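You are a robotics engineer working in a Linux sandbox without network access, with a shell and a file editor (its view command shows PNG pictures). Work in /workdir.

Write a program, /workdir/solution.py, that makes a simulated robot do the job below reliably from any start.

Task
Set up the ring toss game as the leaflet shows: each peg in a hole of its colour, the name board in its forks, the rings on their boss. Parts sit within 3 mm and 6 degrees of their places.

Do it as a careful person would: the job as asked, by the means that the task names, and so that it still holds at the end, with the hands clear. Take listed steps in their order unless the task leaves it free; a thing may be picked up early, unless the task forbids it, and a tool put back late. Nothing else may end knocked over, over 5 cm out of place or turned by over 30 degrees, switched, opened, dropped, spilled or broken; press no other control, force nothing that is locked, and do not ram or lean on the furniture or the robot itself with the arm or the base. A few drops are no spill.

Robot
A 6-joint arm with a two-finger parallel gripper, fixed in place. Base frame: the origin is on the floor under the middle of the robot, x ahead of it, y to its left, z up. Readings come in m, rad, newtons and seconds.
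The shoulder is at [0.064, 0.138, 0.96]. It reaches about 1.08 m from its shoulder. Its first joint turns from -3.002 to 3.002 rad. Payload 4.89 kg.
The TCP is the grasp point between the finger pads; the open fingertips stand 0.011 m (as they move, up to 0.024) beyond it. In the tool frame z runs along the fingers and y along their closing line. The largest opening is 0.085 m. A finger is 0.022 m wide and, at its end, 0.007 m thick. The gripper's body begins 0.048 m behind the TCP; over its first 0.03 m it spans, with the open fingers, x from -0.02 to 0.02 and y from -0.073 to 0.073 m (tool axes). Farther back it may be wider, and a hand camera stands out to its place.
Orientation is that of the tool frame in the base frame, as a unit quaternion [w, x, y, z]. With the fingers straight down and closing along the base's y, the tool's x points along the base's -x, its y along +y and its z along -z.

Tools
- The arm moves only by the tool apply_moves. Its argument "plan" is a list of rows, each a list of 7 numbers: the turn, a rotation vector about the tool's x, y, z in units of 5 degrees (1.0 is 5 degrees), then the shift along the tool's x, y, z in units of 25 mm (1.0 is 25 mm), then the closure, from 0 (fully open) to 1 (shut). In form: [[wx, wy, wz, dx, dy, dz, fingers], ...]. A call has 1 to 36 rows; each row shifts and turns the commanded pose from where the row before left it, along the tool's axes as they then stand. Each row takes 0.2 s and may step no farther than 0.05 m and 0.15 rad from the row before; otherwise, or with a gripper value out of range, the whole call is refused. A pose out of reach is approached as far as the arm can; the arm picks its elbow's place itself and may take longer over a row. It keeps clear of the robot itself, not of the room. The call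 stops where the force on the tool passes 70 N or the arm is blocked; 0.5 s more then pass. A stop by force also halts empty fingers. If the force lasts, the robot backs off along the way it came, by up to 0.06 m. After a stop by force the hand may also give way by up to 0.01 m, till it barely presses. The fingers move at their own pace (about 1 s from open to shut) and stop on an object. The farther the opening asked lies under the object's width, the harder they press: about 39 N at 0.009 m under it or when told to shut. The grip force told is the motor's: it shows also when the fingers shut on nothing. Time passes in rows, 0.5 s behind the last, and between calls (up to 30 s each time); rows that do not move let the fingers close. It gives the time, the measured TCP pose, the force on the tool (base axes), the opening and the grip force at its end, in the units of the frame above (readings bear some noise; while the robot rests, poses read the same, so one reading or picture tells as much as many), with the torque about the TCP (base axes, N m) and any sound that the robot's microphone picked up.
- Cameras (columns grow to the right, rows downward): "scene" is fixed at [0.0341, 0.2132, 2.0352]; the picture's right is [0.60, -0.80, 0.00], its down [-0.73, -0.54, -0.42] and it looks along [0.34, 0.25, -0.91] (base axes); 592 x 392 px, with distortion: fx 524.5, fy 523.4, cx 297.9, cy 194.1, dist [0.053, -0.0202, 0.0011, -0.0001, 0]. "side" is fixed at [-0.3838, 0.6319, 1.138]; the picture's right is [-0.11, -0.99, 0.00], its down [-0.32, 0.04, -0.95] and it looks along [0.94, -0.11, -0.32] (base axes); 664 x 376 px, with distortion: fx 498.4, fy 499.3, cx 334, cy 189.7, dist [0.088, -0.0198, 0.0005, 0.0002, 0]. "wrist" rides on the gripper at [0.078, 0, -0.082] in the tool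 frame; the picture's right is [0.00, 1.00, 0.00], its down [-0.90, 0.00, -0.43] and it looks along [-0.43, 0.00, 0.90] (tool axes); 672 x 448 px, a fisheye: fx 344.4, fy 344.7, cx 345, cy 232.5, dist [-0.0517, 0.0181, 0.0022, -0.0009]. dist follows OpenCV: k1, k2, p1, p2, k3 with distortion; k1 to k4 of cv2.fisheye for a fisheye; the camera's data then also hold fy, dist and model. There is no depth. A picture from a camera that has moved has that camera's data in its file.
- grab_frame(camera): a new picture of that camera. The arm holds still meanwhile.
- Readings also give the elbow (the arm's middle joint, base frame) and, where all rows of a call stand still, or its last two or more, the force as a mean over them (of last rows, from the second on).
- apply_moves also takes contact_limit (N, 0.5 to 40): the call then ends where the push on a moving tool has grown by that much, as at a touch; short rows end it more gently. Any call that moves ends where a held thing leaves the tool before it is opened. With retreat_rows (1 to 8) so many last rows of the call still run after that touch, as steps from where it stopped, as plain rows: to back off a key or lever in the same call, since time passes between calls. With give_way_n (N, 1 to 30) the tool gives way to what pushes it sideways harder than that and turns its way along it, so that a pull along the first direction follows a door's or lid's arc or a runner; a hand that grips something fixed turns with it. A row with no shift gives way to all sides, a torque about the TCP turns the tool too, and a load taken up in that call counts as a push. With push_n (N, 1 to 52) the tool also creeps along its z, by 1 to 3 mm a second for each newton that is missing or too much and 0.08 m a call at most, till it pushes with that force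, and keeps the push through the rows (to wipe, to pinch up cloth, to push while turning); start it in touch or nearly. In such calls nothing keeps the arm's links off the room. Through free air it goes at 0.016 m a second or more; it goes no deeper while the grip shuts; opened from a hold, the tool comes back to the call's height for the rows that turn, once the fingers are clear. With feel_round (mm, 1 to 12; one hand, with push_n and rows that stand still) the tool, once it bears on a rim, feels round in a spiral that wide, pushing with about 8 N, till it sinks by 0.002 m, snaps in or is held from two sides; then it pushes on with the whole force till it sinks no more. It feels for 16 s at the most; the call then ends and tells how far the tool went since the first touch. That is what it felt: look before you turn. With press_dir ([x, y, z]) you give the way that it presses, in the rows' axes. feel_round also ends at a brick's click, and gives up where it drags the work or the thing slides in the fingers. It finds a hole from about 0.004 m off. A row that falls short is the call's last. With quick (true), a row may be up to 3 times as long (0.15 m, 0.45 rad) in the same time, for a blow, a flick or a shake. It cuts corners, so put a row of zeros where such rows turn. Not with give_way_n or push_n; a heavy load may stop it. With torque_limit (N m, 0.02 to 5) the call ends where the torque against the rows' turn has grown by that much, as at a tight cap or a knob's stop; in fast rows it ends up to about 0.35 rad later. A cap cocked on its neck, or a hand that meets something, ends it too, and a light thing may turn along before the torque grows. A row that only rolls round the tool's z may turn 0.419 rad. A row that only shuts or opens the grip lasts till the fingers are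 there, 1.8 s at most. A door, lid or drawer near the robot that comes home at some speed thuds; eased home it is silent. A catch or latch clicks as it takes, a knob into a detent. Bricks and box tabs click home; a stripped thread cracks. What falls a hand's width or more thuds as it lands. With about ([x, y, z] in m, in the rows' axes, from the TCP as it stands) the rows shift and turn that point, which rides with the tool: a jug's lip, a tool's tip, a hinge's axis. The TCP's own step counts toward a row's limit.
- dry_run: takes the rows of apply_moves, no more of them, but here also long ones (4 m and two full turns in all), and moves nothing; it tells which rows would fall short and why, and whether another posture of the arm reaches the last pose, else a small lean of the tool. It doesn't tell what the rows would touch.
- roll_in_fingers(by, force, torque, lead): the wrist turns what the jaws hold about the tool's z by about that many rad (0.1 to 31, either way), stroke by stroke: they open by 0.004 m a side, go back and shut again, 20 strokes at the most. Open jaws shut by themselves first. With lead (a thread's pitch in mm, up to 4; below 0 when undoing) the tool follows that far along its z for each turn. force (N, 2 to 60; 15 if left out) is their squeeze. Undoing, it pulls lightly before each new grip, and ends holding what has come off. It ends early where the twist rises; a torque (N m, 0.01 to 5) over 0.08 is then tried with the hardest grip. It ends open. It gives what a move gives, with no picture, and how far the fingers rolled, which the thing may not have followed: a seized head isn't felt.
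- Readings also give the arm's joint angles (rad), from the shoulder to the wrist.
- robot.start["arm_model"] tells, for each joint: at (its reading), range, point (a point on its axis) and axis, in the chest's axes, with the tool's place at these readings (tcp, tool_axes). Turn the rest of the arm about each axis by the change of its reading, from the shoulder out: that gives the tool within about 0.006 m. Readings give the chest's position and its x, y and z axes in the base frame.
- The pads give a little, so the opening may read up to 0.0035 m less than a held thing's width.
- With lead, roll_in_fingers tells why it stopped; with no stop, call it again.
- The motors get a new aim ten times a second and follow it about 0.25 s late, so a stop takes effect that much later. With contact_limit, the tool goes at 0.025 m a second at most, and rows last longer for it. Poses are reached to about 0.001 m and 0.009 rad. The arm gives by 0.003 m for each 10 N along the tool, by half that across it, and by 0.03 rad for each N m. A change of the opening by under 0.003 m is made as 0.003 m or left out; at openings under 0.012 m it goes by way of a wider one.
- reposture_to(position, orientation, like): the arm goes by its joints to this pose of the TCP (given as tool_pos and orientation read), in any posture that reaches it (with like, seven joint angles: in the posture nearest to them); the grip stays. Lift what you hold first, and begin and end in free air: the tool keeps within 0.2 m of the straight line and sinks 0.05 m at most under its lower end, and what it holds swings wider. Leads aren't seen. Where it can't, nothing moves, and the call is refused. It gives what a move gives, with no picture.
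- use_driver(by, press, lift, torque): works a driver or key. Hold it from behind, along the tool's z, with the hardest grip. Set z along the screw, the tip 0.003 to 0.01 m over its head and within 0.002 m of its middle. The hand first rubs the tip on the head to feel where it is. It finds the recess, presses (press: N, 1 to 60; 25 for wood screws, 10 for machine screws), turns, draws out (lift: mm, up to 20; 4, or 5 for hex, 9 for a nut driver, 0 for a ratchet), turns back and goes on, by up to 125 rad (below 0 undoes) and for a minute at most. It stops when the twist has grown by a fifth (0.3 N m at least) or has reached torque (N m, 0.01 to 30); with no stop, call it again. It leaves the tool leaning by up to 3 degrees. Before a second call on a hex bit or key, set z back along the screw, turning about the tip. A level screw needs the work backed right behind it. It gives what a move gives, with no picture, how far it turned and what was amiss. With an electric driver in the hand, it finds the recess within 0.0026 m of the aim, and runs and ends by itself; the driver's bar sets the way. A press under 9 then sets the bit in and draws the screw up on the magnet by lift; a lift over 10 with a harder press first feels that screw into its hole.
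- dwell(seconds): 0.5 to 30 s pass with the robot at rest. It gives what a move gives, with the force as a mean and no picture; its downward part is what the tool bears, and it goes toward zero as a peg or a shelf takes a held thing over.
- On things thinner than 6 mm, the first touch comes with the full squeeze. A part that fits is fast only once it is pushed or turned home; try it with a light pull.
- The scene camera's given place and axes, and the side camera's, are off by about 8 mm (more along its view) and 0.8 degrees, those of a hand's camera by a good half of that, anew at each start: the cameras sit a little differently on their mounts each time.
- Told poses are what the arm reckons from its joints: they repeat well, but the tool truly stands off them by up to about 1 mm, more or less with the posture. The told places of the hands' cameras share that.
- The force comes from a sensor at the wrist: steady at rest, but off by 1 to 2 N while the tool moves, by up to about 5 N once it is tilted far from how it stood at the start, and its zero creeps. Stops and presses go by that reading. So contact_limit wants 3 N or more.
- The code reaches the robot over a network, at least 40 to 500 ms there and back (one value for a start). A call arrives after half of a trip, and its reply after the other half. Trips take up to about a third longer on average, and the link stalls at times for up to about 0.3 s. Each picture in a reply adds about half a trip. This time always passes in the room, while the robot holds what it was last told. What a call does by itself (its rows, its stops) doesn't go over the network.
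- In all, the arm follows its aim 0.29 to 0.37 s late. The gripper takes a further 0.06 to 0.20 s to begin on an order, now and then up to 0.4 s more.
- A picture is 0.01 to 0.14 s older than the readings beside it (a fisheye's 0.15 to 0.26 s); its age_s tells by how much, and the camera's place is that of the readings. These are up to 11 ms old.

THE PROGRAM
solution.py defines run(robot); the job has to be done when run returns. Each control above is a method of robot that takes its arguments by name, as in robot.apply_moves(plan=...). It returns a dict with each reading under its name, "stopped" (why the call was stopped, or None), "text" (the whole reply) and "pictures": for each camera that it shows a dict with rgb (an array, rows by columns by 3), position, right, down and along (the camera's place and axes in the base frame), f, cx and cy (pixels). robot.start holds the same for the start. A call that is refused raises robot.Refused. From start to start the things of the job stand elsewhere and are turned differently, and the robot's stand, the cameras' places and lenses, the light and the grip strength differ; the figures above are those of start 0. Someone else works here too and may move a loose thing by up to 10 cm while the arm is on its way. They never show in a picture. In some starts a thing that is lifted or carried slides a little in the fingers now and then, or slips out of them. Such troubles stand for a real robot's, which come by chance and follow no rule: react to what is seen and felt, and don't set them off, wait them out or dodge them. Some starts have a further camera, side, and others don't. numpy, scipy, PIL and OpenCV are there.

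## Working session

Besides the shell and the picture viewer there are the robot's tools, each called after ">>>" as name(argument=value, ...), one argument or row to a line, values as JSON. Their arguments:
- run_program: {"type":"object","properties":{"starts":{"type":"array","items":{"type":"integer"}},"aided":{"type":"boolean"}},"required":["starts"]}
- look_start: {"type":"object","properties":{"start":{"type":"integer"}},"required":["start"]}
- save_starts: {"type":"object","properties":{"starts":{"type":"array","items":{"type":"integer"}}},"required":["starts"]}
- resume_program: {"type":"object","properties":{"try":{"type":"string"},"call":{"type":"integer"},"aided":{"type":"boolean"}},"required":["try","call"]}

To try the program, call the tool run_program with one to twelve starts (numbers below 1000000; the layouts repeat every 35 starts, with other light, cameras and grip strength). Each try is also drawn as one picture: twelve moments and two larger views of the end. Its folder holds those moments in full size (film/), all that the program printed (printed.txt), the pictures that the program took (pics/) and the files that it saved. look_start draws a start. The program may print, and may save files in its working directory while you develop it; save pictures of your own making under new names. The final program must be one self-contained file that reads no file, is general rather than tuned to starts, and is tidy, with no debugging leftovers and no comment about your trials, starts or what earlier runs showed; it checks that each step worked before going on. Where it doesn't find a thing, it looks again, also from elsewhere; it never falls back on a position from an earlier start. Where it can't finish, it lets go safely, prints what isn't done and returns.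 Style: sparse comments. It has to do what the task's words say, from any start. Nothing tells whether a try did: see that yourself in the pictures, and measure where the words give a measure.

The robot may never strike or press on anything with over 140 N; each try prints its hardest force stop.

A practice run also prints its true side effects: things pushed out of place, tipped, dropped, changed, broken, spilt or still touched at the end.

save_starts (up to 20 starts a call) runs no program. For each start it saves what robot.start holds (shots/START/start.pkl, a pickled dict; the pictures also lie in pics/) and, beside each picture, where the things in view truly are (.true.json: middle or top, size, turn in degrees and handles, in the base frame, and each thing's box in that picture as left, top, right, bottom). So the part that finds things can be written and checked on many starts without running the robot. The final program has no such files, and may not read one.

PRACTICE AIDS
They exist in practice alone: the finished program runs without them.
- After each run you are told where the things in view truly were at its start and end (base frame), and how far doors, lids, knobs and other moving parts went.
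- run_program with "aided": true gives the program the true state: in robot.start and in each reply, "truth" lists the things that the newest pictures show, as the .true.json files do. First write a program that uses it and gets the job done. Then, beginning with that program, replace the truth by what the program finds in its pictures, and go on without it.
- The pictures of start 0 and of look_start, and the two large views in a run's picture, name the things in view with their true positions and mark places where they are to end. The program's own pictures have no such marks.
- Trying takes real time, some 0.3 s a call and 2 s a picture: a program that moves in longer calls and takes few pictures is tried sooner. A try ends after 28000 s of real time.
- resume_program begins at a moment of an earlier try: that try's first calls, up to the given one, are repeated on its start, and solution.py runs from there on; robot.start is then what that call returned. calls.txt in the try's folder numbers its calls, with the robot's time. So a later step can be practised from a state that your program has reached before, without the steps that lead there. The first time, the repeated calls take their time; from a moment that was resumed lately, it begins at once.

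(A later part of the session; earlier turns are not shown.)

>>> run_program(
  starts=[0,1],
  aided=true,
)

```text
start 0: the program crashed; ended at 6 s after 2 calls; force stops 0; side effects: none; picture: runs/011_start0/film.png
truly, at the start (base frame, m): ring toss board middle [0.457, 0.528, 0.754], turned -48.0 degrees; yellow peg middle [0.325, 0.714, 0.768], turned -45.0 degrees; blue peg middle [0.36, 0.75, 0.775], turned -45.0 degrees; red peg middle [0.353, 0.847, 0.728], turned 122.0 degrees; red peg middle [0.254, 0.714, 0.76], turned -45.0 degrees; yellow peg middle [0.29, 0.75, 0.768], turned -45.0 degrees; blue peg middle [0.325, 0.785, 0.775], turned -45.0 degrees; blue peg middle [0.29, 0.82, 0.775], turned -45.0 degrees; red peg middle [0.227, 0.812, 0.752], turned -125.0 degrees; yellow peg middle [0.254, 0.785, 0.768], turned -45.0 degrees; green fork post middle [0.686, 0.375, 0.766], turned -45.0 degrees; green fork post middle [0.757, 0.304, 0.766], turned -45.0 degrees; name board middle [0.774, 0.393, 0.758], turned -45.0 degrees; orange ring middle [0.611, 0.347, 0.734], turned -45.0 degrees; orange ring middle [0.67, 0.288, 0.734], turned -45.0 degrees; orange ring middle [0.728, 0.229, 0.734], turned -45.0 degrees
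truly, at the end (base frame, m): ring toss board middle [0.457, 0.528, 0.754], turned -48.0 degrees; yellow peg middle [0.325, 0.714, 0.768], turned -45.0 degrees; blue peg middle [0.36, 0.75, 0.775], turned -45.0 degrees; red peg middle [0.353, 0.847, 0.728], turned 122.0 degrees; red peg middle [0.254, 0.714, 0.76], turned -45.0 degrees; yellow peg middle [0.29, 0.75, 0.768], turned -45.0 degrees; blue peg middle [0.325, 0.785, 0.775], turned -45.0 degrees; blue peg middle [0.29, 0.82, 0.775], turned -45.0 degrees; red peg middle [0.227, 0.812, 0.752], turned -125.0 degrees; yellow peg middle [0.254, 0.785, 0.768], turned -45.0 degrees; green fork post middle [0.686, 0.375, 0.766], turned -45.0 degrees; green fork post middle [0.757, 0.304, 0.766], turned -45.0 degrees; name board middle [0.774, 0.393, 0.758], turned -45.0 degrees; orange ring middle [0.611, 0.347, 0.734], turned -45.0 degrees; orange ring middle [0.67, 0.288, 0.734], turned -45.0 degrees; orange ring middle [0.728, 0.229, 0.734], turned -45.0 degrees
real 9s cpu 3s pics 0
Traceback (most recent call last):
  File "solution.py", line 1597, in run
    try: _run(robot)
         ~~~~^^^^^^^
  File "solution.py", line 1561, in run
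    job.work()
    ~~~~~~~~^^
  File "solution.py", line 1541, in work
    self.locate_board()
    ~~~~~~~~~~~~~~~~~^^
  File "solution.py", line 1317, in locate_board
    for view in self.views(carry(board, (-0.035, -0.01, BOARD_TOP)), count, reach):
                ~~~~~~~~~~^^^^^^^^^^^^^^^^^^^^^^^^^^^^^^^^^^^^^^^^^^^^^^^^^^^^^^^^
  File "solution.py", line 1288, in views
    views.append(self.snap())
                 ~~~~~~~~~^^
  File "solution.py", line 1279, in snap
    picture = self.robot.grab_frame(camera="wrist")["pictures"]["wrist"]
              ~~~~~~~~~~~~~~~~~~~~~^^^^^^^^^^^^^^^^
  File "solution.py", line 1579, in g
    DEBUG.log.append(dict(pic=p,tool=job.arm.pose,width=job.arm.width,truth=o.get('truth'),mount=job.mount,t=o['time_s'],
                                                                                                             ~^^^^^^^^^^
KeyError: 'time_s'

start 1: the program crashed; ended at 5 s after 2 calls; force stops 0; side effects: none; picture: runs/011_start1/film.png
truly, at the start (base frame, m): ring toss board middle [0.293, 0.568, 0.754], turned -43.0 degrees; yellow peg middle [0.148, 0.75, 0.768], turned -45.0 degrees; blue peg middle [0.184, 0.785, 0.775], turned -45.0 degrees; red peg middle [-0.007, 0.789, 0.752], turned -49.0 degrees; red peg middle [0.109, 0.664, 0.752], turned 104.0 degrees; yellow peg middle [0.113, 0.785, 0.768], turned -45.0 degrees; blue peg middle [0.148, 0.82, 0.775], turned -45.0 degrees; blue peg middle [0.113, 0.856, 0.775], turned -45.0 degrees; red peg middle [0.187, 0.729, 0.728], turned -40.0 degrees; yellow peg middle [0.078, 0.82, 0.768], turned -45.0 degrees; green fork post middle [0.481, 0.438, 0.765], turned 175.0 degrees; green fork post middle [0.58, 0.34, 0.766], turned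 -45.0 degrees; name board middle [0.597, 0.428, 0.758], turned -45.0 degrees; orange ring middle [0.434, 0.382, 0.734], turned -45.0 degrees; orange ring middle [0.493, 0.323, 0.734], turned -45.0 degrees; orange ring middle [0.551, 0.265, 0.734], turned -45.0 degrees
truly, at the end (base frame, m): ring toss board middle [0.293, 0.568, 0.754], turned -43.0 degrees; yellow peg middle [0.148, 0.75, 0.768], turned -45.0 degrees; blue peg middle [0.184, 0.785, 0.775], turned -45.0 degrees; red peg middle [-0.007, 0.789, 0.752], turned -49.0 degrees; red peg middle [0.109, 0.664, 0.752], turned 104.0 degrees; yellow peg middle [0.113, 0.785, 0.768], turned -45.0 degrees; blue peg middle [0.148, 0.82, 0.775], turned -45.0 degrees; blue peg middle [0.113, 0.856, 0.775], turned -45.0 degrees; red peg middle [0.187, 0.729, 0.728], turned -40.0 degrees; yellow peg middle [0.078, 0.82, 0.768], turned -45.0 degrees; green fork post middle [0.481, 0.438, 0.765], turned 175.0 degrees; green fork post middle [0.58, 0.34, 0.766], turned -45.0 degrees; name board middle [0.597, 0.428, 0.758], turned -45.0 degrees; orange ring middle [0.434, 0.382, 0.734], turned -45.0 degrees; orange ring middle [0.493, 0.323, 0.734], turned -45.0 degrees; orange ring middle [0.551, 0.265, 0.734], turned -45.0 degrees
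real 7s cpu 3s pics 0
Traceback (most recent call last):
  File "solution.py", line 1597, in run
    try: _run(robot)
         ~~~~^^^^^^^
  File "solution.py", line 1561, in run
    job.work()
    ~~~~~~~~^^
  File "solution.py", line 1541, in work
    self.locate_board()
    ~~~~~~~~~~~~~~~~~^^
  File "solution.py", line 1317, in locate_board
    for view in self.views(carry(board, (-0.035, -0.01, BOARD_TOP)), count, reach):
                ~~~~~~~~~~^^^^^^^^^^^^^^^^^^^^^^^^^^^^^^^^^^^^^^^^^^^^^^^^^^^^^^^^
  File "solution.py", line 1288, in views
    views.append(self.snap())
                 ~~~~~~~~~^^
  File "solution.py", line 1279, in snap
    picture = self.robot.grab_frame(camera="wrist")["pictures"]["wrist"]
              ~~~~~~~~~~~~~~~~~~~~~^^^^^^^^^^^^^^^^
  File "solution.py", line 1579, in g
    DEBUG.log.append(dict(pic=p,tool=job.arm.pose,width=job.arm.width,truth=o.get('truth'),mount=job.mount,t=o['time_s'],
                                                                                                             ~^^^^^^^^^^
KeyError: 'time_s'
```

```bash
cd /workdir && cat build.sh && cat dbg.py && wc -l src/*.py && cat src/a_geom.py src/b1_model.py
```

```text
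cat src/a_geom.py src/b*.py src/c*.py src/d*.py src/e*.py > core.py; cat core.py dbg.py > solution.py


import pickle, time
class DEBUG:
    log=[]; lines=[]
    @staticmethod
    def start(job):
        DEBUG.job=job; DEBUG.t0=time.time(); r=job.robot; grab=r.grab_frame
        def g(**k):
            o=grab(**k); p=dict(o['pictures'][k['camera']]); p['rgb']=cv2.imencode('.png',np.ascontiguousarray(p['rgb']))[1]
            w=job.world
            DEBUG.log.append(dict(pic=p,tool=job.arm.pose,width=job.arm.width,truth=o.get('truth'),mount=job.mount,t=o['time_s'],
              held=job.held and (job.held.shape.name,job.grasp.pose), fix=w and {k.name:v for k,v in w.fixtures.items()},loc=w and [k.name for k in w.located],parts=w and [(q.shape.name,q.pose) for q in w.parts]))
            return o
        class R:
            start=r.start; apply_moves=r.apply_moves; grab_frame=staticmethod(g); Refused=r.Refused
        job.robot=R
    @staticmethod
    def end():
        pickle.dump(DEBUG.log,open('log.pkl','wb'))
        print('real %.0fs cpu %.0fs pics %d'%(time.time()-DEBUG.t0,time.process_time(),len(DEBUG.log)))
_print=print
def say(*a):
    f=lambda x:('%.1f'%x if abs(x)>=3 else '%.2f'%x) if isinstance(x,(float,np.floating)) else '['+' '.join(map(f,x))+']' if isinstance(x,(np.ndarray,list)) else str(x)
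    with open('trace.txt','a') as o: o.write('%d #%d '%(DEBUG.job.arm.reading['time_s'],len(DEBUG.log))+' '.join(map(f,a))+'\n')
def print(*a):
    say('>>',*a); _print(*a)
_run=run
def run(robot):
    try: _run(robot)
    except Exception:
        DEBUG.end(); raise
  158 src/a_geom.py
  120 src/b1_model.py
  123 src/b2_view.py
  163 src/b3_fit.py
  200 src/b4_find.py
  163 src/b5_world.py
  133 src/c_arm.py
  205 src/d_plan.py
  302 src/e_job.py
 1567 total
"""Sets up the ring toss game in the leaflet's order: forks, name board, pegs, rings."""
import copy
import functools
import itertools

import cv2
import numpy as np
from scipy.optimize import least_squares
from scipy.spatial.transform import Rotation

MM = 0.001
UP = np.array([0.0, 0.0, 1.0])


# ---------------------------------------------------------------- geometry

def shift(x=0.0, y=0.0, z=0.0):
    T = np.eye(4)
    T[:3, 3] = x, y, z
    return T


def turn(x=0.0, y=0.0, z=0.0):
    T = np.eye(4)
    T[:3, :3] = cv2.Rodrigues(np.array([x, y, z], float))[0]
    return T


def frame(origin, axes):
    T = shift(*origin)
    u, _, vt = np.linalg.svd(axes)
    T[:3, :3] = u @ vt
    return T


def invert(T):
    out = np.eye(4)
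    out[:3, :3] = T[:3, :3].T
    out[:3, 3] = -T[:3, 3] @ T[:3, :3]
    return out


def carry(T, points):
    return np.asarray(points, float) @ T[:3, :3].T + T[:3, 3]


def rotvec(R):
    return Rotation.from_matrix(R[:3, :3]).as_rotvec()


def heading(T):
    return np.arctan2(T[1, 0], T[0, 0])


def lean(T):
    return np.arccos(np.clip(T[2, 2], -1, 1))


def distance(A, B):
    return np.linalg.norm(A[:3, 3] - B[:3, 3])


def at_height(T, z):
    return shift(z=z - T[2, 3]) @ T


def lift(T, dz):
    return shift(z=dz) @ T


def hand_down(point, yaw):
    """Tool pose with the fingers straight down and the camera's side facing yaw."""
    return shift(*point) @ turn(z=yaw) @ turn(x=np.pi)


def unit(v):
    return v / (np.linalg.norm(v, axis=-1, keepdims=True) + 1e-12)


def wrap(angle, period=2 * np.pi):
    return (angle + period / 2) % period - period / 2


def between(A, B, step, angle):
    """Evenly spaced poses from just after A up to B."""
    spin = rotvec(invert(A) @ B)
    count = int(max(distance(A, B) / step, np.linalg.norm(spin) / angle)) + 1
    return [shift(*(B - A)[:3, 3] * t) @ A @ turn(*spin * t) for t in np.arange(1, count + 1) / count]


class Solid:
    """A box, or an upright cylinder inside that box, between two corners given in mm."""

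    def __init__(self, low, high, round_=False, colour=None):
        self.round, self.colour = round_, colour
        self.half = (np.array(high) - low) * MM / 2
        self.radius = np.linalg.norm(self.half)
        self.centre = shift(*(np.array(high) + low) * MM / 2)

    def at(self, T):
        moved = copy.copy(self)
        moved.centre = T @ self.centre
        return moved

    def local(self, points):
        return (points - self.centre[:3, 3]) @ self.centre[:3, :3]

    def gap(self, points):
        q = np.abs(self.local(points))
        if self.round:
            q = np.stack([np.hypot(q[:, 0], q[:, 1]), q[:, 2]], 1) - self.half[1:]
        else:
            q = q - self.half

    def entry(self, origins, rays, margin=0.0):
        """How far each ray runs till it enters the solid."""
        o, d, half = self.local(origins), rays @ self.centre[:3, :3] + 1e-12, np.maximum(self.half + margin, 1e-4)
        a, b = (-half - o) / d, (half - o) / d
        enter, leave = np.minimum(a, b).max(-1), np.maximum(a, b).min(-1)
        if self.round:
            o, d = o[..., :2], d[..., :2]
            middle = -(o * d).sum(-1) / (d * d).sum(-1)
            spare = half[0] ** 2 - ((o + middle[..., None] * d) ** 2).sum(-1)
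            chord = np.sign(spare) * np.sqrt(np.abs(spare) / (d * d).sum(-1))
            enter, leave = np.maximum(enter, middle - chord), np.minimum(leave, middle + chord)
        return np.where((enter < leave) & (leave > 0), enter, np.inf)

    def corners(self):
        return carry(self.centre, self.half * list(itertools.product((-1, 1), repeat=3)))

    def surface(self, step):
        grid = np.meshgrid(*[np.linspace(-1, 1, int(np.ceil(2 * h / step)) + 1) for h in self.half])
        q = np.stack(grid, -1).reshape(-1, 3)
        q = q[np.abs(q).max(1) > 0.999]
        if self.round:
            q[:, :2] = unit(q[:, :2]) * np.abs(q[:, :2]).max(1, keepdims=True)
        return carry(self.centre, q * self.half)

    def border(self, inset):
        """Points round the top face, that far inside its edge."""
        t, one = np.linspace(-0.85, 0.85, 7), np.ones(7)
        sides = np.vstack([np.c_[t, one], np.c_[t, -one], np.c_[one, t], np.c_[-one, t]])
        xy = sides * self.half[:2] - np.fix(sides) * np.minimum(inset, self.half[:2])
        return carry(self.centre, np.c_[xy, np.full(len(xy), self.half[2])])


def gaps(points, solids, far=0.04):
    """How near the points come to each solid, counted up to far."""
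    low, high = points.min(0) - far, points.max(0) + far
    out = np.full(len(solids), far)
    for i, solid in enumerate(solids):
        middle, reach = solid.centre[:3, 3], np.abs(solid.centre[:3, :3]) @ solid.half
        if (middle + reach > low).all() and (middle - reach < high).all():
            out[i] = min(far, solid.gap(points).min())
    return out


# ---------------------------------------------------------------- the game's parts (mm)

TENON = 14 * MM
BOARD_TOP = 24 * MM
HOLES = [(("yellow", "blue", "red")[(col - row) % 3], -110 + 75 * col, 62 - 72 * row)
         for row in range(3) for col in range(3)]
BOSS = (118, -80)
SLOT_FLOOR = 50


def circle(radius, z=0.0, x=0.0, y=0.0, count=24):
    a = np.arange(count) * 2 * np.pi / count
    return np.c_[x + radius * np.cos(a), y + radius * np.sin(a), np.full(count, z)] * MM


def cylinder(radius, low, high, x=0, y=0, colour=None):
    return Solid((x - radius, y - radius, low), (x + radius, y + radius, high), True, colour)


def poses(points):
    return [shift(*np.array(point) * MM) for point in points]


class Shape:
    """A kind of thing: solids for collisions, coloured convex pieces for its outline, and for a part
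    points along its core, half its thickness and its places on the board."""

    def __init__(self, name, solids, pieces, core=(), girth=0.0, places=(), length=0.0):
        self.name, self.solids, self.pieces = name, solids, pieces
        self.colour = pieces[0][0]
        self.core, self.girth, self.length = np.array(core, float) * MM, girth * MM, length * MM
        self.places = poses(places)
        self.skin = np.vstack([s.surface(4 * MM if len(core) else 0.05) for s in solids])

    def at(self, T):
        return [s.at(T) for s in self.solids]


def peg_shape(colour, length):
    profile = ((7.2, 14.4), (7.8, 15.4), (7.8, length - 5.5), (6.2, length - 2.3), (4.2, length - 0.3))
    body = np.vstack([circle(*ring) for ring in profile])
    core = [(0, 0, z) for z in ((14 + length) / 2, *np.linspace(20, length - 7, 4))]
    return Shape(colour + " peg", [cylinder(8, 14, length, colour=colour), cylinder(5, 0, 14)], [(colour, body)],
                 core, 8, [(x, y, 10) for c, x, y in HOLES if c == colour], length)


def fork_shape():
    stem = Solid((-10, -11, 14), (10, 11, SLOT_FLOOR))
    prongs = [Solid((-10, y, SLOT_FLOOR - 1), (10, y + 6.5, 75)) for y in (-11, 4.5)]
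    return Shape("fork", [Solid((-10, -11, 14), (10, 11, 75), colour="green"), cylinder(5, 0, 14)],
                 [("green", s.corners()) for s in [stem, *prongs]],
                 [(0, 0, z) for z in (40, 21, 30, 50, 58)], 10, [(-115, 112, 10), (45, 112, 10)], 75)


def sign_shape():
    solids = [Solid((-100, -4, 12), (100, 4, 60)), Solid((-69, -4, 0), (69, 4, 13))]
    top_edge = solids[0].corners()[1::2]
    return Shape("name board", solids, [("white", top_edge)],
                 [(x, 0, 60) for x in (0, -90, -45, 45, 90)], 4, [(-35, 112, 48)])


def ring_shape():
    body = np.vstack([circle(29.5 + 6 * np.cos(a), 6 + 6 * np.sin(a), count=40) for a in np.linspace(-1.2, 1.2, 7)])
    shape = Shape("ring", [cylinder(35, 0, 12, colour="orange")], [("orange", body)],
                  circle(29.5, 6, count=10) / MM, 6, [(*BOSS, z) for z in (24, 36, 48)])
    shape.skin = np.vstack([circle(29.5 + 6 * np.cos(a), 6 + 6 * np.sin(a), count=40) for a in np.arange(8) * np.pi / 4])
    return shape


def slab_shape(name, colour, slab, *others):
    return Shape(name, [slab, *others], [(colour, slab.corners())])


PEGS = {colour: peg_shape(colour, length) for colour, length in (("blue", 94), ("yellow", 79), ("red", 64))}
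FORK, SIGN, RING = fork_shape(), sign_shape(), ring_shape()
STEPS = [FORK, SIGN, *PEGS.values(), RING]

BOARD = Shape("board",
              [Solid((-160, -135, 0), (160, 135, 24)), cylinder(21, 24, 60, *BOSS), cylinder(15, 60, 68, *BOSS),
               *[cylinder(21, 23, 24, x, y, colour) for colour, x, y in HOLES]],
              [(colour, circle(21, 24, x, y, 40)) for colour, x, y in HOLES])
RACK = slab_shape("rack", "brown", Solid((-80, -80, 0), (80, 80, 22)))
RACK_HOLES = poses(itertools.product((-50, 0, 50), (-50, 0, 50), [8]))
TRAY = slab_shape("tray", "brown", Solid((-123, -113, 0), (123, 110, 8)),
                  *[cylinder(13, 8, 22, x) for x in (-50, 50)],
                  *[Solid((x - 9, 63, 8), (x + 9, 87, 18)) for x in (-45, 45)])
CLIPS = shift(0, 75 * MM, 8 * MM)
LEAFLET = slab_shape("leaflet", "white", Solid((-210, 0, -1), (210, 297, 0)).at(turn(x=np.pi / 3)),
                     Solid((-210, 0, 0), (210, 180, 1)))
BEHIND_BOARD = shift(y=183 * MM)
TABLE = Solid((-900, -500, -60), (900, 700, 0))


# ---------------------------------------------------------------- the hand (tool frame)

HEADROOM = 0.115
LENS = np.array([0.078, 0.0, -0.082])
PAD_MIDDLE = 5 * MM
HAND_BODY = [Solid((-20, -73, -90), (20, 73, -48)), cylinder(42, -190, -62), Solid((35, -22, -125), (104, 22, -66))]


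def finger_reach(opening):
    """How far the fingertips stand beyond the TCP."""
    return np.sqrt(0.057 ** 2 - (opening / 2 - 0.005) ** 2) - 0.0325


def finger_solids(opening):
    h, tip = opening / 2 / MM, finger_reach(opening) / MM
    one = [((-11, h, tip - 10), (11, h + 7.5, tip)), ((-11, h, tip - 38), (11, h + 11.5, tip - 10)),
           ((-18, h, -50), (18, h + 34, tip - 38)), ((-14, h, -62), (14, max(h + 33, 52), -36))]
    return [Solid(low, high).at(turn(z=a)) for low, high in one for a in (0, np.pi)]


@functools.cache
def hand_skin(opening):
    solids = finger_solids(opening) + HAND_BODY
    steps = [4, 4, 6, 6] + [10] * 4 + [12] * 3
    return np.vstack([solid.surface(step * MM) for solid, step in zip(solids, steps)])
```

```bash
cd /workdir && cat src/c_arm.py src/d_plan.py
```

```text
# ---------------------------------------------------------------- arm

class Trouble(Exception):
    pass


class Kinematics:
    def __init__(self, start):
        model = start["arm_model"]
        self.joints = [i for i, axis in enumerate(model["axis"]) if np.any(axis)]
        chest = frame(start["chest position"], np.array(start["chest axes"]).T)
        self.rest = np.array(model["at"])[self.joints]
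        self.range = np.array(model["range"])[self.joints]
        self.points = carry(chest, np.array(model["point"])[self.joints])
        self.axes = unit(np.array(model["axis"])[self.joints] @ chest[:3, :3].T)
        self.tool = chest @ frame(model["tcp"], np.array(model["tool_axes"]).T)

    def forward(self, q):
        T, points, axes = np.eye(4), [], []
        for point, axis, angle in zip(self.points, self.axes, q - self.rest):
            points.append(carry(T, point))
            axes.append(T[:3, :3] @ axis)
            T = T @ shift(*point) @ turn(*axis * angle) @ shift(*-point)
        return T @ self.tool, np.array(points), np.array(axes)

    def solve(self, goal, slack=0.0):
        """Joint angles for a tool pose in the starting posture, or None."""
        q = self.rest.copy()
        here, there = self.tool[:2, 3] - self.points[0, :2], goal[:2, 3] - self.points[0, :2]
        q[0] += np.angle(complex(*there) / complex(*here))
        T = self.forward(q)[0]
        M = T[:3, :3].T @ goal[:3, :3]
        q[5] += np.arctan2(M[1, 0] - M[0, 1], M[0, 0] + M[1, 1])
        for _ in range(25):
            T, points, axes = self.forward(q)
            error = np.r_[goal[:3, 3] - T[:3, 3], rotvec(goal @ invert(T))]
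            if np.linalg.norm(error) < 2e-4:
                q[5] = wrap(q[5])
                margin = np.minimum(q - self.range[:, 0], self.range[:, 1] - q) + slack
                fine = margin.min() > 0.16 and margin[2] > 0.3 and np.sin(q[4]) + slack > 0.35
                return q if fine else None
            J = np.vstack([np.cross(axes, T[:3, 3] - points).T, axes.T])
            step = np.linalg.solve(J.T @ J + 1e-4 * np.eye(6), J.T @ error)
            q += step * min(1.0, 0.5 / np.abs(step).max())
        return None

    def spheres(self, q):
        """Centres of the spheres that cover the forearm and the wrist."""
        T, p, axes = self.forward(q)
        hub = carry(T, [0, 0, -0.242])
        knee = hub + axes[4] * ((p[3] - hub) @ axes[4])
        t = np.linspace(0, 1, 5)[:, None]
        links = [(p[2], p[3]), (p[3], knee), (knee, hub), (hub, p[5])]
        return np.vstack([a + t * (b - a) for a, b in links])


class Arm:
    FULL_OPENING = 0.0855

    def __init__(self, robot):
        self.robot = robot
        self.reading = robot.start
        self.model = Kinematics(robot.start)
        self.closure = float(np.clip(1 - self.width / self.FULL_OPENING, 0, 1))
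        self.aim = self.pose
        self.settled = 1

    @property
    def pose(self):
        w, x, y, z = self.reading["orientation"]
        return frame(self.reading["tool_pos"], Rotation.from_quat([x, y, z, w]).as_matrix())

    @property
    def width(self):
        return self.reading["gripper_width"]

    def send(self, rows, **options):
        self.reading = self.robot.apply_moves(plan=[[float(v) for v in row] for row in rows], **options)
        return self.reading["stopped"]

    def resync(self):
        self.aim, self.settled = self.pose, 1

    def follow(self, path, step=0.04, **options):
        """Goes through the poses in straight lines; tells why it was stopped, if it was."""
        rows, T = [], self.aim
        for goal in path:
            for pose in between(T, goal, step, min(0.13, 6 * step)):
                move, T = invert(T) @ pose, pose
                rows.append([*np.degrees(rotvec(move)) / 5, *move[:3, 3] / 0.025, self.closure])
        rows += [[0] * 6 + [self.closure]] * 2
        for first in range(0, len(rows), 36):
            stopped = self.send(rows[first:first + 36], **options)
            if stopped:
                self.resync()
                return stopped
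        # Rows count from the commanded pose, which is never told; it is the mean of where the tool ends up.
        error = invert(T) @ self.pose
        if distance(T, self.pose) > 2.5 * MM or np.linalg.norm(rotvec(error)) > 0.025:
            self.resync()
        else:
            self.settled += 1
            gain = max(1 / self.settled, 0.15)
            self.aim = T @ shift(*gain * error[:3, 3]) @ turn(*gain * rotvec(error))
        return None

    def swing(self, start, goal):
        """Poses along a straight line that turn the hand the way its joints allow; None if out of reach."""
        a, b = self.model.solve(start, slack=0.1), self.model.solve(goal, slack=0.1)
        if a is None and distance(start, self.aim) < MM:
            a = np.array(self.reading["joint angles"])[self.model.joints]
        if a is None or b is None:
            return None
        count = int(np.abs(b - a).max() / 0.45) + 1
        path = []
        for t in np.arange(1, count) / count:
            axes = self.model.forward(a + t * (b - a))[0][:3, :3]
            path.append(frame(start[:3, 3] + t * (goal[:3, 3] - start[:3, 3]), axes))
        return path + [goal]

    def grip(self, opening):
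        closure = float(np.clip(1 - opening / self.FULL_OPENING, 0, 1))
        if abs(closure - self.closure) > 0.01:
            self.closure = closure
            self.send([[0] * 6 + [closure]])

    def feel_round(self):
        stopped = self.send([[0] * 6 + [self.closure]] * 3, push_n=9, feel_round=6,
                            press_dir=[float(v) for v in -self.pose[2, :3]])
        self.resync()
        return stopped


# ---------------------------------------------------------------- planning

class Grasp:
    """A tool pose in the part's frame, the width that it grips, and how much is to be said against it."""

    def __init__(self, pose, width, cost):
        self.pose, self.width, self.cost = pose, width, cost


def side_grasp(height, slant, width, depth=np.inf):
    """Across the part's y, leaning from its axis by slant, the fingers reaching at most depth past the axis."""
    R = turn(x=np.pi) @ turn(y=slant)
    outward = np.array([-np.cos(slant) * np.sign(slant), 0, abs(np.sin(slant))])
    corner = 11 * MM * abs(outward[0]) + (finger_reach(width) - PAD_MIDDLE) * outward[2]
    return shift(z=height) @ R @ shift(*-(outward * max(0, corner - depth) + (0, 0, PAD_MIDDLE)))


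@functools.cache
def grasps(shape):
    out = []
    if shape is RING:
        for slant, (depth, cost) in itertools.product((0, -0.26, 0.26, -0.5, 0.5), ((9 * MM, 0), (4.8 * MM, 0.3))):
            x = -6 * MM * np.sign(slant)
            z = finger_reach(0.068) - (depth - 5 * MM * abs(np.sin(slant))) / np.cos(slant)
            out.append(Grasp(shift(z=6 * MM) @ turn(x=np.pi) @ turn(y=slant) @ shift(-x, 0, -z), 0.069, cost + abs(slant)))
    elif shape is SIGN:
        for roll, slant in itertools.product((0, np.pi), (0, -0.26, 0.26, -0.5, 0.5)):
            out.append(Grasp(turn(z=roll) @ side_grasp(33 * MM, slant, 8 * MM), 8 * MM, 0))
    else:
        faces = [(0, 22 * MM), (np.pi / 2, 20 * MM)] if shape is FORK else [(0, 16 * MM)]
        depths = [(np.inf, 0), (shape.girth + 4 * MM, 0.2), (shape.girth - 1.5 * MM, 0.4), (shape.girth - 4 * MM, 1)]
        for (roll, width), degrees, side in itertools.product(faces, (0, 15, 30, 45, 60, 75, 90, 120, 150), (1, -1)):
            heights = [shape.length - 22 * MM, shape.length - 14 * MM] if degrees <= 90 else [30 * MM]
            heights += [shape.length / 2] * (degrees >= 60)
            for (i, height), (depth, cost) in itertools.product(enumerate(heights), depths[:1 + 3 * (degrees > 15)]):
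                if degrees or side > 0:
                    pose = turn(z=roll) @ side_grasp(height, side * np.radians(degrees), width, depth)
                    out.append(Grasp(pose, width, cost + 0.1 * i))
        if shape.length < 0.08:
            across = frame((0, 0, shape.length / 2), np.array([[0, 0, 1], [1, 0, 0], [0, 1, 0]]))
            for (roll, _), side, aside, depth in itertools.product(faces, (0, np.pi), (0, -4, 4), (1.5, 5.5)):
                back = finger_reach(shape.length) - shape.girth + depth * MM
                pose = turn(z=roll) @ across @ turn(z=side) @ shift(aside * MM, 0, -back)
                out.append(Grasp(pose, shape.length, 1 + 0.05 * abs(aside) + 0.1 * depth))
    return out


def rolls(shape):
    """The turns about its own axis that leave a part looking the same."""
    count = {FORK: 2, SIGN: 1}.get(shape, 24)
    return [turn(z=2 * np.pi * i / count) for i in range(count)]


class Choices:
    """Poses that a part may be counted as having, or may be brought to, each with a cost."""

    def __init__(self, shape, entries):
        entries = [(T @ R, cost, kind) for T, cost, kind in entries for R in rolls(shape)]
        self.shape = shape
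        self.poses = np.array([T for T, _, _ in entries]).reshape(-1, 4, 4)
        self.costs = np.array([cost for _, cost, _ in entries])
        self.kinds = [kind for _, _, kind in entries]


class Stance:
    def __init__(self, cost, tool, opening, part, kind):
        self.cost, self.tool, self.opening, self.part, self.kind = cost, tool, opening, part, kind


class Planner:
    def __init__(self, model, world):
        self.model, self.world = model, world
        self.failed = []

    def crowding(self, tool, width, solids, own):
        """How tight it is for the hand to come down to this pose and shut, and the best opening for that."""
        shut = gaps(carry(tool, hand_skin(round(width, 3))), solids)
        if shut.min() < 0.7 * MM:
            return None
        q = self.model.solve(tool)
        if q is None or self.model.solve(lift(tool, 0.09)) is None or gaps(self.model.spheres(q), solids, 0.1).min() < 0.07:
            return None
        options = []
        for opening in {round(min(width + spare * MM, 0.085), 3) for spare in (16, 10, 6)}:
            skin = carry(tool, hand_skin(opening))
            room = np.min([gaps(skin + h * MM * UP, solids + own, 8 * MM) for h in (0, 10, 25, 50, 90)], 0)
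            room[:len(shut)] = np.minimum(room[:len(shut)], shut)
            if room.min() > 0.7 * MM:
                options.append((0.7 * ((1 - room / (8 * MM)) ** 2).sum(), opening))
        return min(options, default=None)

    def stance(self, choices, grasp, solids, limit=np.inf):
        """The best tool pose for this grasp among the choices, if it costs less than the limit."""
        tools = choices.poses @ grasp.pose
        bounds = choices.costs + np.arccos(np.clip(-tools[:, 2, 2], -1, 1)) ** 2
        homeward = unit(self.model.points[0, :2] - tools[:, :2, 3])
        bounds += 0.15 * (1 - (tools[:, :2, 0] * homeward).sum(1)) + 9 * (tools[:, 2, 2] > -0.2)
        for T in self.failed:
            bounds += 1.0 * (np.abs(tools - T)[:, :3, 3].max(1) < 0.01) * (np.abs(tools - T)[:, :3, :3].max((1, 2)) < 0.2)
        best, limit = None, min(limit, 9)
        for i in np.argsort(bounds)[:150]:
            if bounds[i] > limit - 0.03:
                break
            found = self.crowding(tools[i], grasp.width, solids, choices.shape.at(choices.poses[i]))
            if found and bounds[i] + found[0] < limit:
                limit = bounds[i] + found[0]
                best = Stance(limit, tools[i], found[1], choices.poses[i], choices.kinds[i])
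        return best

    def unblocked(self, part, T, room):
        others = [s for other in self.world.parts if other is not part and not self.world.placed(other)
                  for s in other.shape.at(other.pose)]
        return gaps(carry(T, part.shape.skin), others).min(initial=1) > room

    def homes(self, part):
        """The part's vacant places and, for a new grip, the rack's free holes."""
        shape, world = part.shape, self.world
        places = world.vacancies(shape)[:1 if shape is RING else None]
        entries = [(T, 0, "place") for T in places if self.unblocked(part, T, 2 * MM)]
        if shape.length and RACK in world.located:
            holes = [world.fixtures[RACK] @ hole for hole in RACK_HOLES]
            entries += [(T @ turn(z=a), 1.2, "rack") for T in holes for a in np.arange(4 if shape is FORK else 1) * np.pi / 4
                        if self.unblocked(part, T, 0.02) and distance(T, part.pose) > 0.01]
        return Choices(shape, entries)

    def rests(self, part):
        """Open spots where the part can be laid down and taken up again the right way."""
        shape, world, entries = part.shape, self.world, []
        solids = world.solids(part)
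        slanted = Grasp(side_grasp(shape.length - 22 * MM, -np.pi / 4, 2 * shape.girth, shape.girth - 1.5 * MM),
                        2 * shape.girth, 0)
        for base in (b for b in (BOARD, TRAY, RACK) if b in world.fixtures):
            slab = base.solids[0]
            for x, y in itertools.product(*[np.linspace(0.055 - h, h - 0.055, int(h / 0.045) + 1) for h in slab.half[:2]]):
                spot = world.fixtures[base] @ shift(x, y, 2 * slab.half[2])
                standing = [s for s in solids if s.centre[2, 3] > spot[2, 3] or s.colour == shape.colour]
                if gaps(carry(spot, [(0, 0, 5 * MM)]), standing, 0.1).min(initial=1) < 0.05:
                    continue
                cost = 2 * distance(spot, part.pose)
                if not shape.length:
                    entries.append((spot, cost, "rest"))
                for yaw, roll in itertools.product(np.arange(8 if shape.length else 0) * np.pi / 4,
                                                   (0, np.pi / 2)[:1 + (shape is FORK)]):
                    T = spot @ turn(z=yaw) @ shift(-shape.length / 2, 0, shape.girth) @ turn(y=np.pi / 2)
                    later = [self.crowding(T @ turn(z=a) @ slanted.pose, slanted.width, solids, []) for a in (0, np.pi)]
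                    entries.append((T @ turn(z=roll), cost + min([c[0] for c in later if c], default=3), "rest"))
        return Choices(shape, entries)

    def pick(self, part):
        """The best grasp from which the part can go to its place, or else somewhere handier."""
        solids, start = self.world.solids(part), Choices(part.shape, [(part.pose, 0, "pick")])
        for targets in (self.homes, self.rests):
            targets, best, limit = targets(part), None, np.inf

            def least(grasp):
                return [(c.costs + np.arccos(np.clip(-(c.poses @ grasp.pose)[:, 2, 2], -1, 1)) ** 2).min(initial=9)
                        for c in (start, targets)]

            for grasp in sorted(grasps(part.shape), key=lambda g: g.cost + sum(least(g))):
                take = self.stance(start, grasp, solids, limit - grasp.cost - least(grasp)[1])
                put = take and self.stance(targets, grasp, solids, limit - grasp.cost - take.cost)
                if put:
                    best, limit = (grasp, take), grasp.cost + take.cost + put.cost
            if best:
                return best
        raise Trouble(f"no room to grip a {part.shape.name}")

    def put(self, part, grasp):
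        solids = self.world.solids(part)
        for targets in (self.homes, self.rests):
            if found := self.stance(targets(part), grasp, solids):
                return found
        raise Trouble(f"nowhere to put a {part.shape.name}")

    def free(self, tool, skin, solids, floor):
        points = carry(tool, skin)
        return points[:, 2].min() > floor and gaps(points, solids, 0.025).min() > 0.02

    def viewpoints(self, spot, count, here, reach=0.2):
        """Tool poses from which the wrist camera sees the spot from well different sides."""
        solids, skin, options = self.world.solids(), hand_skin(0.085), []
        screens = [s for s in solids if s.gap(spot[None])[0] > 2 * MM]
        probes = spot + 0.015 * np.array([(0, 0, 0), (1, 0, 0), (-1, 0, 0), (0, 1, 0), (0, -1, 0)])
        for azimuth, slant in itertools.product(np.arange(12) * np.pi / 6, (0.15, 0.45, 0.7, 0.9)):
            ray = np.array([np.sin(slant) * np.cos(azimuth), np.sin(slant) * np.sin(azimuth), np.cos(slant)])
            for extra in np.arange(0, 0.2, 0.02):
                eye = spot + (reach + extra) * ray
                tool = hand_down(eye, azimuth) @ turn(y=0.245 - slant) @ shift(*-LENS)
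                if self.free(tool, skin, solids, self.world.table + HEADROOM + 5 * MM):
                    q = self.model.solve(tool)
                    if q is not None and gaps(self.model.spheres(q), solids, 0.1).min() > 0.08:
                        hidden = np.min([s.entry(probes, unit(eye - probes)) for s in screens], 0) < reach
                        options.append((tool, ray, 1.5 * hidden.mean() + 4 * extra + 0.5 * abs(slant - 0.4)))
                    break
        chosen = []
        while options and len(chosen) < count:
            def cost(option):
                apart = min([np.arccos(min(1, option[1] @ other[1])) for other in chosen], default=0)
                return option[2] - 2.5 * min(apart, 0.75) + 0.05 * np.linalg.norm(rotvec(invert(here) @ option[0]))

            chosen.append(options.pop(int(np.argmin([cost(option) for option in options]))))
        chosen.sort(key=lambda option: self.model.solve(option[0])[5])
        return [tool for tool, _, _ in chosen]
```

```bash
cd /workdir && cat src/e_job.py
```

```text
# ---------------------------------------------------------------- the job

class Job:
    def __init__(self, robot):
        self.robot, self.arm = robot, Arm(robot)
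        self.mount = np.eye(4)
        self.world = self.planner = None
        self.held = self.grasp = None
        self.last_seen = None

    # ---- looking

    def snap(self):
        picture = self.robot.grab_frame(camera="wrist")["pictures"]["wrist"]
        return View(picture, self.mount, [s.at(self.arm.pose) for s in finger_solids(self.arm.width)])

    def views(self, spot, count, reach=0.2):
        views = []
        for tool in self.planner.viewpoints(spot, count, self.arm.aim, reach):
            self.hover(tool, 0)
            if distance(tool, self.arm.aim) > 5 * MM:
                self.move([tool])
            views.append(self.snap())
        return views

    def look(self, spot, count, radius):
        self.world.update(self.views(spot, count, 0.2 + radius / 2), spot, radius)

    def spot_board(self):
        """The board's rough pose, from any camera."""
        pictures, home = dict(self.robot.start["pictures"]), self.arm.aim
        for angle in (0, 0.5, 1.0, 1.5, -0.5, -1.0, -1.5):
            if angle:
                self.arm.follow(self.arm.swing(self.arm.aim, turn(z=angle) @ home) or [])
                pictures = {name: self.robot.grab_frame(camera=name)["pictures"][name] for name in pictures}
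            found = []
            for view in map(View, pictures.values()):
                heights = [z for z in view.eye[2] - np.geomspace(0.15, 1.7, 45) if 0.55 < z < 0.95]
                found.append(search_board(view, heights, (0.3, 0.3 * np.sign(angle + 0.1)), 0.8))
            score, board = max(found, key=lambda entry: entry[0])
            if score > 3.3:
                return board
        raise Trouble("the board is nowhere to be seen")

    def locate_board(self):
        """Finds the board closely, and with it how the wrist camera sits on its mount."""
        board = self.spot_board()
        for count, reach in ((1, 0.4), (6, 0.25), (6, 0.25), (6, 0.28)):
            self.world = World(board)
            self.planner = Planner(self.arm.model, self.world)
            sightings = []
            for view in self.views(carry(board, (-0.035, -0.01, BOARD_TOP)), count, reach):
                heights = board[2, 3] + np.arange(-0.07, 0.08, 0.02) * (1 if count == 1 else 0.3)
                score, rough = search_board(view, heights, board[:2, 3], 0.33)
                if score > 2.5:
                    rough = fit([view], BOARD, rough, FREE, (), (10, 5, 2), 0.01)
                    sightings.append(Edges(view, BOARD, rough, 2))
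                    board = shift(*rough[:3, 3]) @ turn(z=heading(rough))
            if len(sightings) > 3:
                mount, fine, error = calibrate(sightings, board)
                say("calibration", len(sightings), error, mount[:3, 3] / MM, fine[:3, 3] / MM)
                if error < 0.8:
                    self.mount, self.world.fixtures[BOARD] = mount, fine
                    return
        raise Trouble("the board can't be made out")

    def search(self, done, near):
        """Looks over the table, nearest spots first, till done() holds."""
        grid = [(x, y) for x in (-0.28, 0.3) for y in (0.04, -0.17, 0.25)]
        grid += [(0, 0), (0, -0.2), (-0.52, 0.15), (-0.52, -0.1), (0.55, 0.15), (0.55, -0.1)]
        spots = sorted(carry(self.world.board, [(x, y, 0.03) for x, y in grid]), key=lambda s: np.linalg.norm(s - near))
        for spot in [np.r_[near[:2], self.world.table + 0.03], *spots]:
            self.look(spot, 4, 0.2)
            if done():
                return True
        return False

    def survey(self):
        for x in (-0.28, 0.3):
            self.look(carry(self.world.board, (x, 0.04, 0.03)), 4, 0.2)
        for shape in (RACK, TRAY):
            if shape not in self.world.located:
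                self.search(lambda: shape in self.world.located, self.world.board[:3, 3])

    # ---- moving

    def move(self, path, step=0.04, **options):
        stopped = self.arm.follow(path, step, **options)
        self.check_grip()
        if stopped:
            say("stopped", stopped[:90])
        if stopped and not options:
            raise Trouble("the arm was stopped")
        return stopped

    def check_grip(self):
        if self.held and self.arm.width < self.grasp.width - 4 * MM:
            self.last_seen, name, self.held = self.arm.pose[:3, 3], self.held.shape.name, None
            raise Trouble(f"a {name} slipped out of the fingers")

    def hover(self, goal, rise):
        """Goes by the lowest clear way to a point over the goal, at least rise above it."""
        start, world = self.arm.aim, self.world
        skin, solids, floor = hand_skin(round(self.arm.width, 3)), world.solids(), world.table + HEADROOM
        if self.held:
            skin, floor = np.vstack([skin, carry(invert(self.grasp.pose), self.held.shape.skin)]), world.table
        for z in np.arange(min(start[2, 3], goal[2, 3] + rise), world.table + 0.45, 0.012):
            a, b = at_height(start, max(z, start[2, 3])), at_height(goal, max(z, goal[2, 3] + rise))
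            if not (self.planner.free(a, skin, solids, floor) and self.planner.free(b, skin, solids, floor)):
                continue
            path = self.arm.swing(a, b)
            if path and all(self.planner.free(T, skin, solids, floor - 5 * MM)
                            for A, B in zip([a] + path, path) for T in between(A, B, 0.02, 0.15)):
                if a[2, 3] > start[2, 3] + MM:
                    self.move([a], 0.025)
                self.move(path, 0.03 if self.held else 0.04)
                return
        raise Trouble("there is no clear way")

    def lower(self, goal, past=0.0):
        """Feels its way down to the goal, or a little past it; tells how far above the goal it ended."""
        self.move([at_height(goal, self.arm.aim[2, 3])], 0.01)
        for _ in range(4):
            before = self.arm.pose[2, 3]
            stopped = self.move([lift(goal, -past)], 0.004, contact_limit=4)
            height = self.arm.pose[2, 3] - goal[2, 3]
            if not stopped or height < 2 * MM or before - self.arm.pose[2, 3] < MM:
                break
        return height

    def rise(self, height):
        self.move([lift(self.arm.aim, height)], 0.007)

    # ---- handling

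    def take(self, part):
        grasp, stance = self.planner.pick(part)
        say("take", part.shape.name, grasp.width / MM, stance.opening / MM, np.degrees(lean(part.pose)),
            np.degrees(np.pi - lean(stance.tool)), grasp.cost, stance.cost)
        self.hover(stance.tool, 0.03)
        self.arm.grip(stance.opening)
        yes, no = painted_share([self.snap()], carry(part.pose, part.shape.core), part.shape.colour,
                                self.world.solids(part))
        if no > max(yes, 1.5):
            raise Trouble(f"a {part.shape.name} was moved")
        self.planner.failed.append(stance.tool)
        if self.lower(stance.tool) > 2.5 * MM:
            raise Trouble(f"something is in the way of a {part.shape.name}")
        self.arm.grip(0)
        width, pose = self.arm.width, stance.part
        if abs(width - grasp.width) > 4.5 * MM:
            self.arm.grip(stance.opening)
            raise Trouble(f"the fingers missed a {part.shape.name}")
        self.planner.failed.pop()
        if part.shape is FORK and grasp.width < 0.03 and (width > 21 * MM) != (grasp.width > 21 * MM):
            pose = pose @ turn(z=np.pi / 2)
        # The pads centre the part and square it to themselves.
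        error = invert(stance.tool) @ self.arm.pose
        planned = invert(pose) @ stance.tool
        self.grasp = Grasp(planned @ shift(error[0, 3], 0, error[2, 3]) @ turn(y=rotvec(error)[1]), width, 0)
        self.held = part
        self.world.parts.remove(part)
        self.rise(0.025)

    def inspect(self):
        """Looks at how the part sits in the fingers, and at the board."""
        view, tool, shape = self.snap(), self.arm.pose, self.held.shape
        before = invert(self.grasp.pose)
        held = in_hand(view.seen_from(tool), shape, before, -tool[2, :3])
        if distance(held, before) > 0:
            say("  in hand", (held - before)[:3, 3] / MM, np.degrees(rotvec(held @ invert(before))[1]))
        self.grasp.pose = invert(held)
        view.hand += shape.at(tool @ held)
        return view

    def aim_at(self, stance):
        """Brings the part over the stance's target; the target, or None if it has to be chosen anew."""
        world, target = self.world, stance.part
        self.hover(target @ self.grasp.pose, 0.055)
        view, board = self.inspect(), world.board
        if world.track_board([view], stance.kind == "place"):
            return None
        if stance.kind == "place":
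            target = world.board @ invert(board) @ target
        clear = self.planner.crowding(target @ self.grasp.pose, self.grasp.width, world.solids(), [])
        return target if clear else None

    def seat(self, target, kind):
        """Lowers the held part onto its target; tells whether it is home."""
        shape = self.held.shape
        height = self.lower(target @ self.grasp.pose, 6 * MM)
        say("  touch", kind, height / MM)
        if kind == "rest" or height < 3.5 * MM:
            return True
        self.inspect()
        height = (self.arm.pose - target @ self.grasp.pose)[2, 3]
        if 3.5 * MM < height < 20 * MM and shape.length:
            stopped = self.arm.feel_round()
            self.check_grip()
            height = (self.arm.pose - target @ self.grasp.pose)[2, 3]
            say("  felt", height / MM, (self.arm.pose - target @ self.grasp.pose)[:2, 3] / MM, str(stopped)[17:60])
        return height < 3.5 * MM

    def put(self):
        part = self.held
        self.hover(self.arm.aim, 0)
        self.inspect()
        for x, y in ((0, 0), (0, 0), (2, 0), (-2, 0), (0, 2), (0, -2), (3, 2), (-3, -2)):
            stance = self.planner.put(part, self.grasp)
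            say("put", stance.kind, np.degrees(np.pi - lean(stance.tool)), stance.cost)
            target = self.aim_at(stance)
            if target is None:
                continue
            if self.seat(shift(*self.world.board[:3, :2] @ (x * MM, y * MM)) @ target, stance.kind):
                self.release(stance.opening, target)
                return
            self.rise(0.025)
        raise Trouble(f"a {part.shape.name} won't go in")

    def release(self, opening, pose):
        part, self.held = self.held, None
        part.pose = pose
        self.world.parts.append(part)
        self.arm.grip(opening)
        self.rise(0.03)

    def recover(self):
        """Sets down what is still held, as gently as can be, and lifts the hand."""
        if self.held:
            try:
                stance = self.planner.stance(self.planner.rests(self.held), self.grasp, self.world.solids())
                if stance:
                    self.hover(stance.tool, 0.03)
                self.lower(stance.tool if stance else at_height(self.arm.aim, self.world.table), 6 * MM)
                self.release(self.grasp.width + 0.012, self.arm.pose @ invert(self.grasp.pose))
            except Trouble:
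                self.held = None
        if self.arm.width < 0.012:
            self.arm.grip(0.012)
        self.arm.follow([lift(self.arm.aim, 0.03)], 0.007)

    # ---- the leaflet's steps

    def fetch(self, part):
        self.last_seen = part.middle
        self.look(part.middle, 2 if lean(part.pose) < 0.1 else 4, 0.02)
        if part in self.world.parts and not self.world.placed(part):
            self.take(part)
            self.put()

    def step(self, shape):
        world, tries = self.world, {}

        def loose():
            return [part for part in world.of(shape) if not world.placed(part)]

        for _ in range(3 * len(shape.places) + 9):
            try:
                if not world.vacancies(shape):
                    self.look(carry(world.board, np.mean(shape.places, 0)[:3, 3] + 0.03 * UP), 3, 0.14)
                    if not world.vacancies(shape):
                        return True
                elif loose():
                    part = min(loose(), key=lambda p: tries.get(p, 0) // 2 + lean(p.pose) + np.linalg.norm(p.middle))
                    tries[part] = tries.get(part, 0) + 1
                    self.fetch(part)
                elif not self.search(lambda: loose() or not world.vacancies(shape), self.last_seen):
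                    print(f"A {shape.name} is nowhere to be seen.")
                    return False
            except Trouble as trouble:
                print(f"Trying again: {trouble}.")
                self.recover()
        return False

    def work(self):
        self.locate_board()
        self.last_seen = self.world.board[:3, 3]
        self.survey()
        say("survey", [len(self.world.of(s)) for s in STEPS], len(self.world.located))
        for _ in range(3):
            for shape in STEPS:
                if self.world.vacancies(shape) and not self.step(shape):
                    return
            self.look(self.world.board[:3, 3] + 0.05 * UP, 4, 0.2)
            if not self.undone():
                return

    def undone(self):
        return [shape.name for shape in STEPS if not self.world or self.world.vacancies(shape)]


def run(robot):
    job = Job(robot)
    DEBUG.start(job)
    try:
        job.work()
    except (Trouble, robot.Refused) as trouble:
        print(f"Stopping: {trouble}.")
        if job.world:
            job.recover()
    print("Not done: " + ", ".join(job.undone()) + "." if job.undone() else "The game is set up.")
    DEBUG.end()
```

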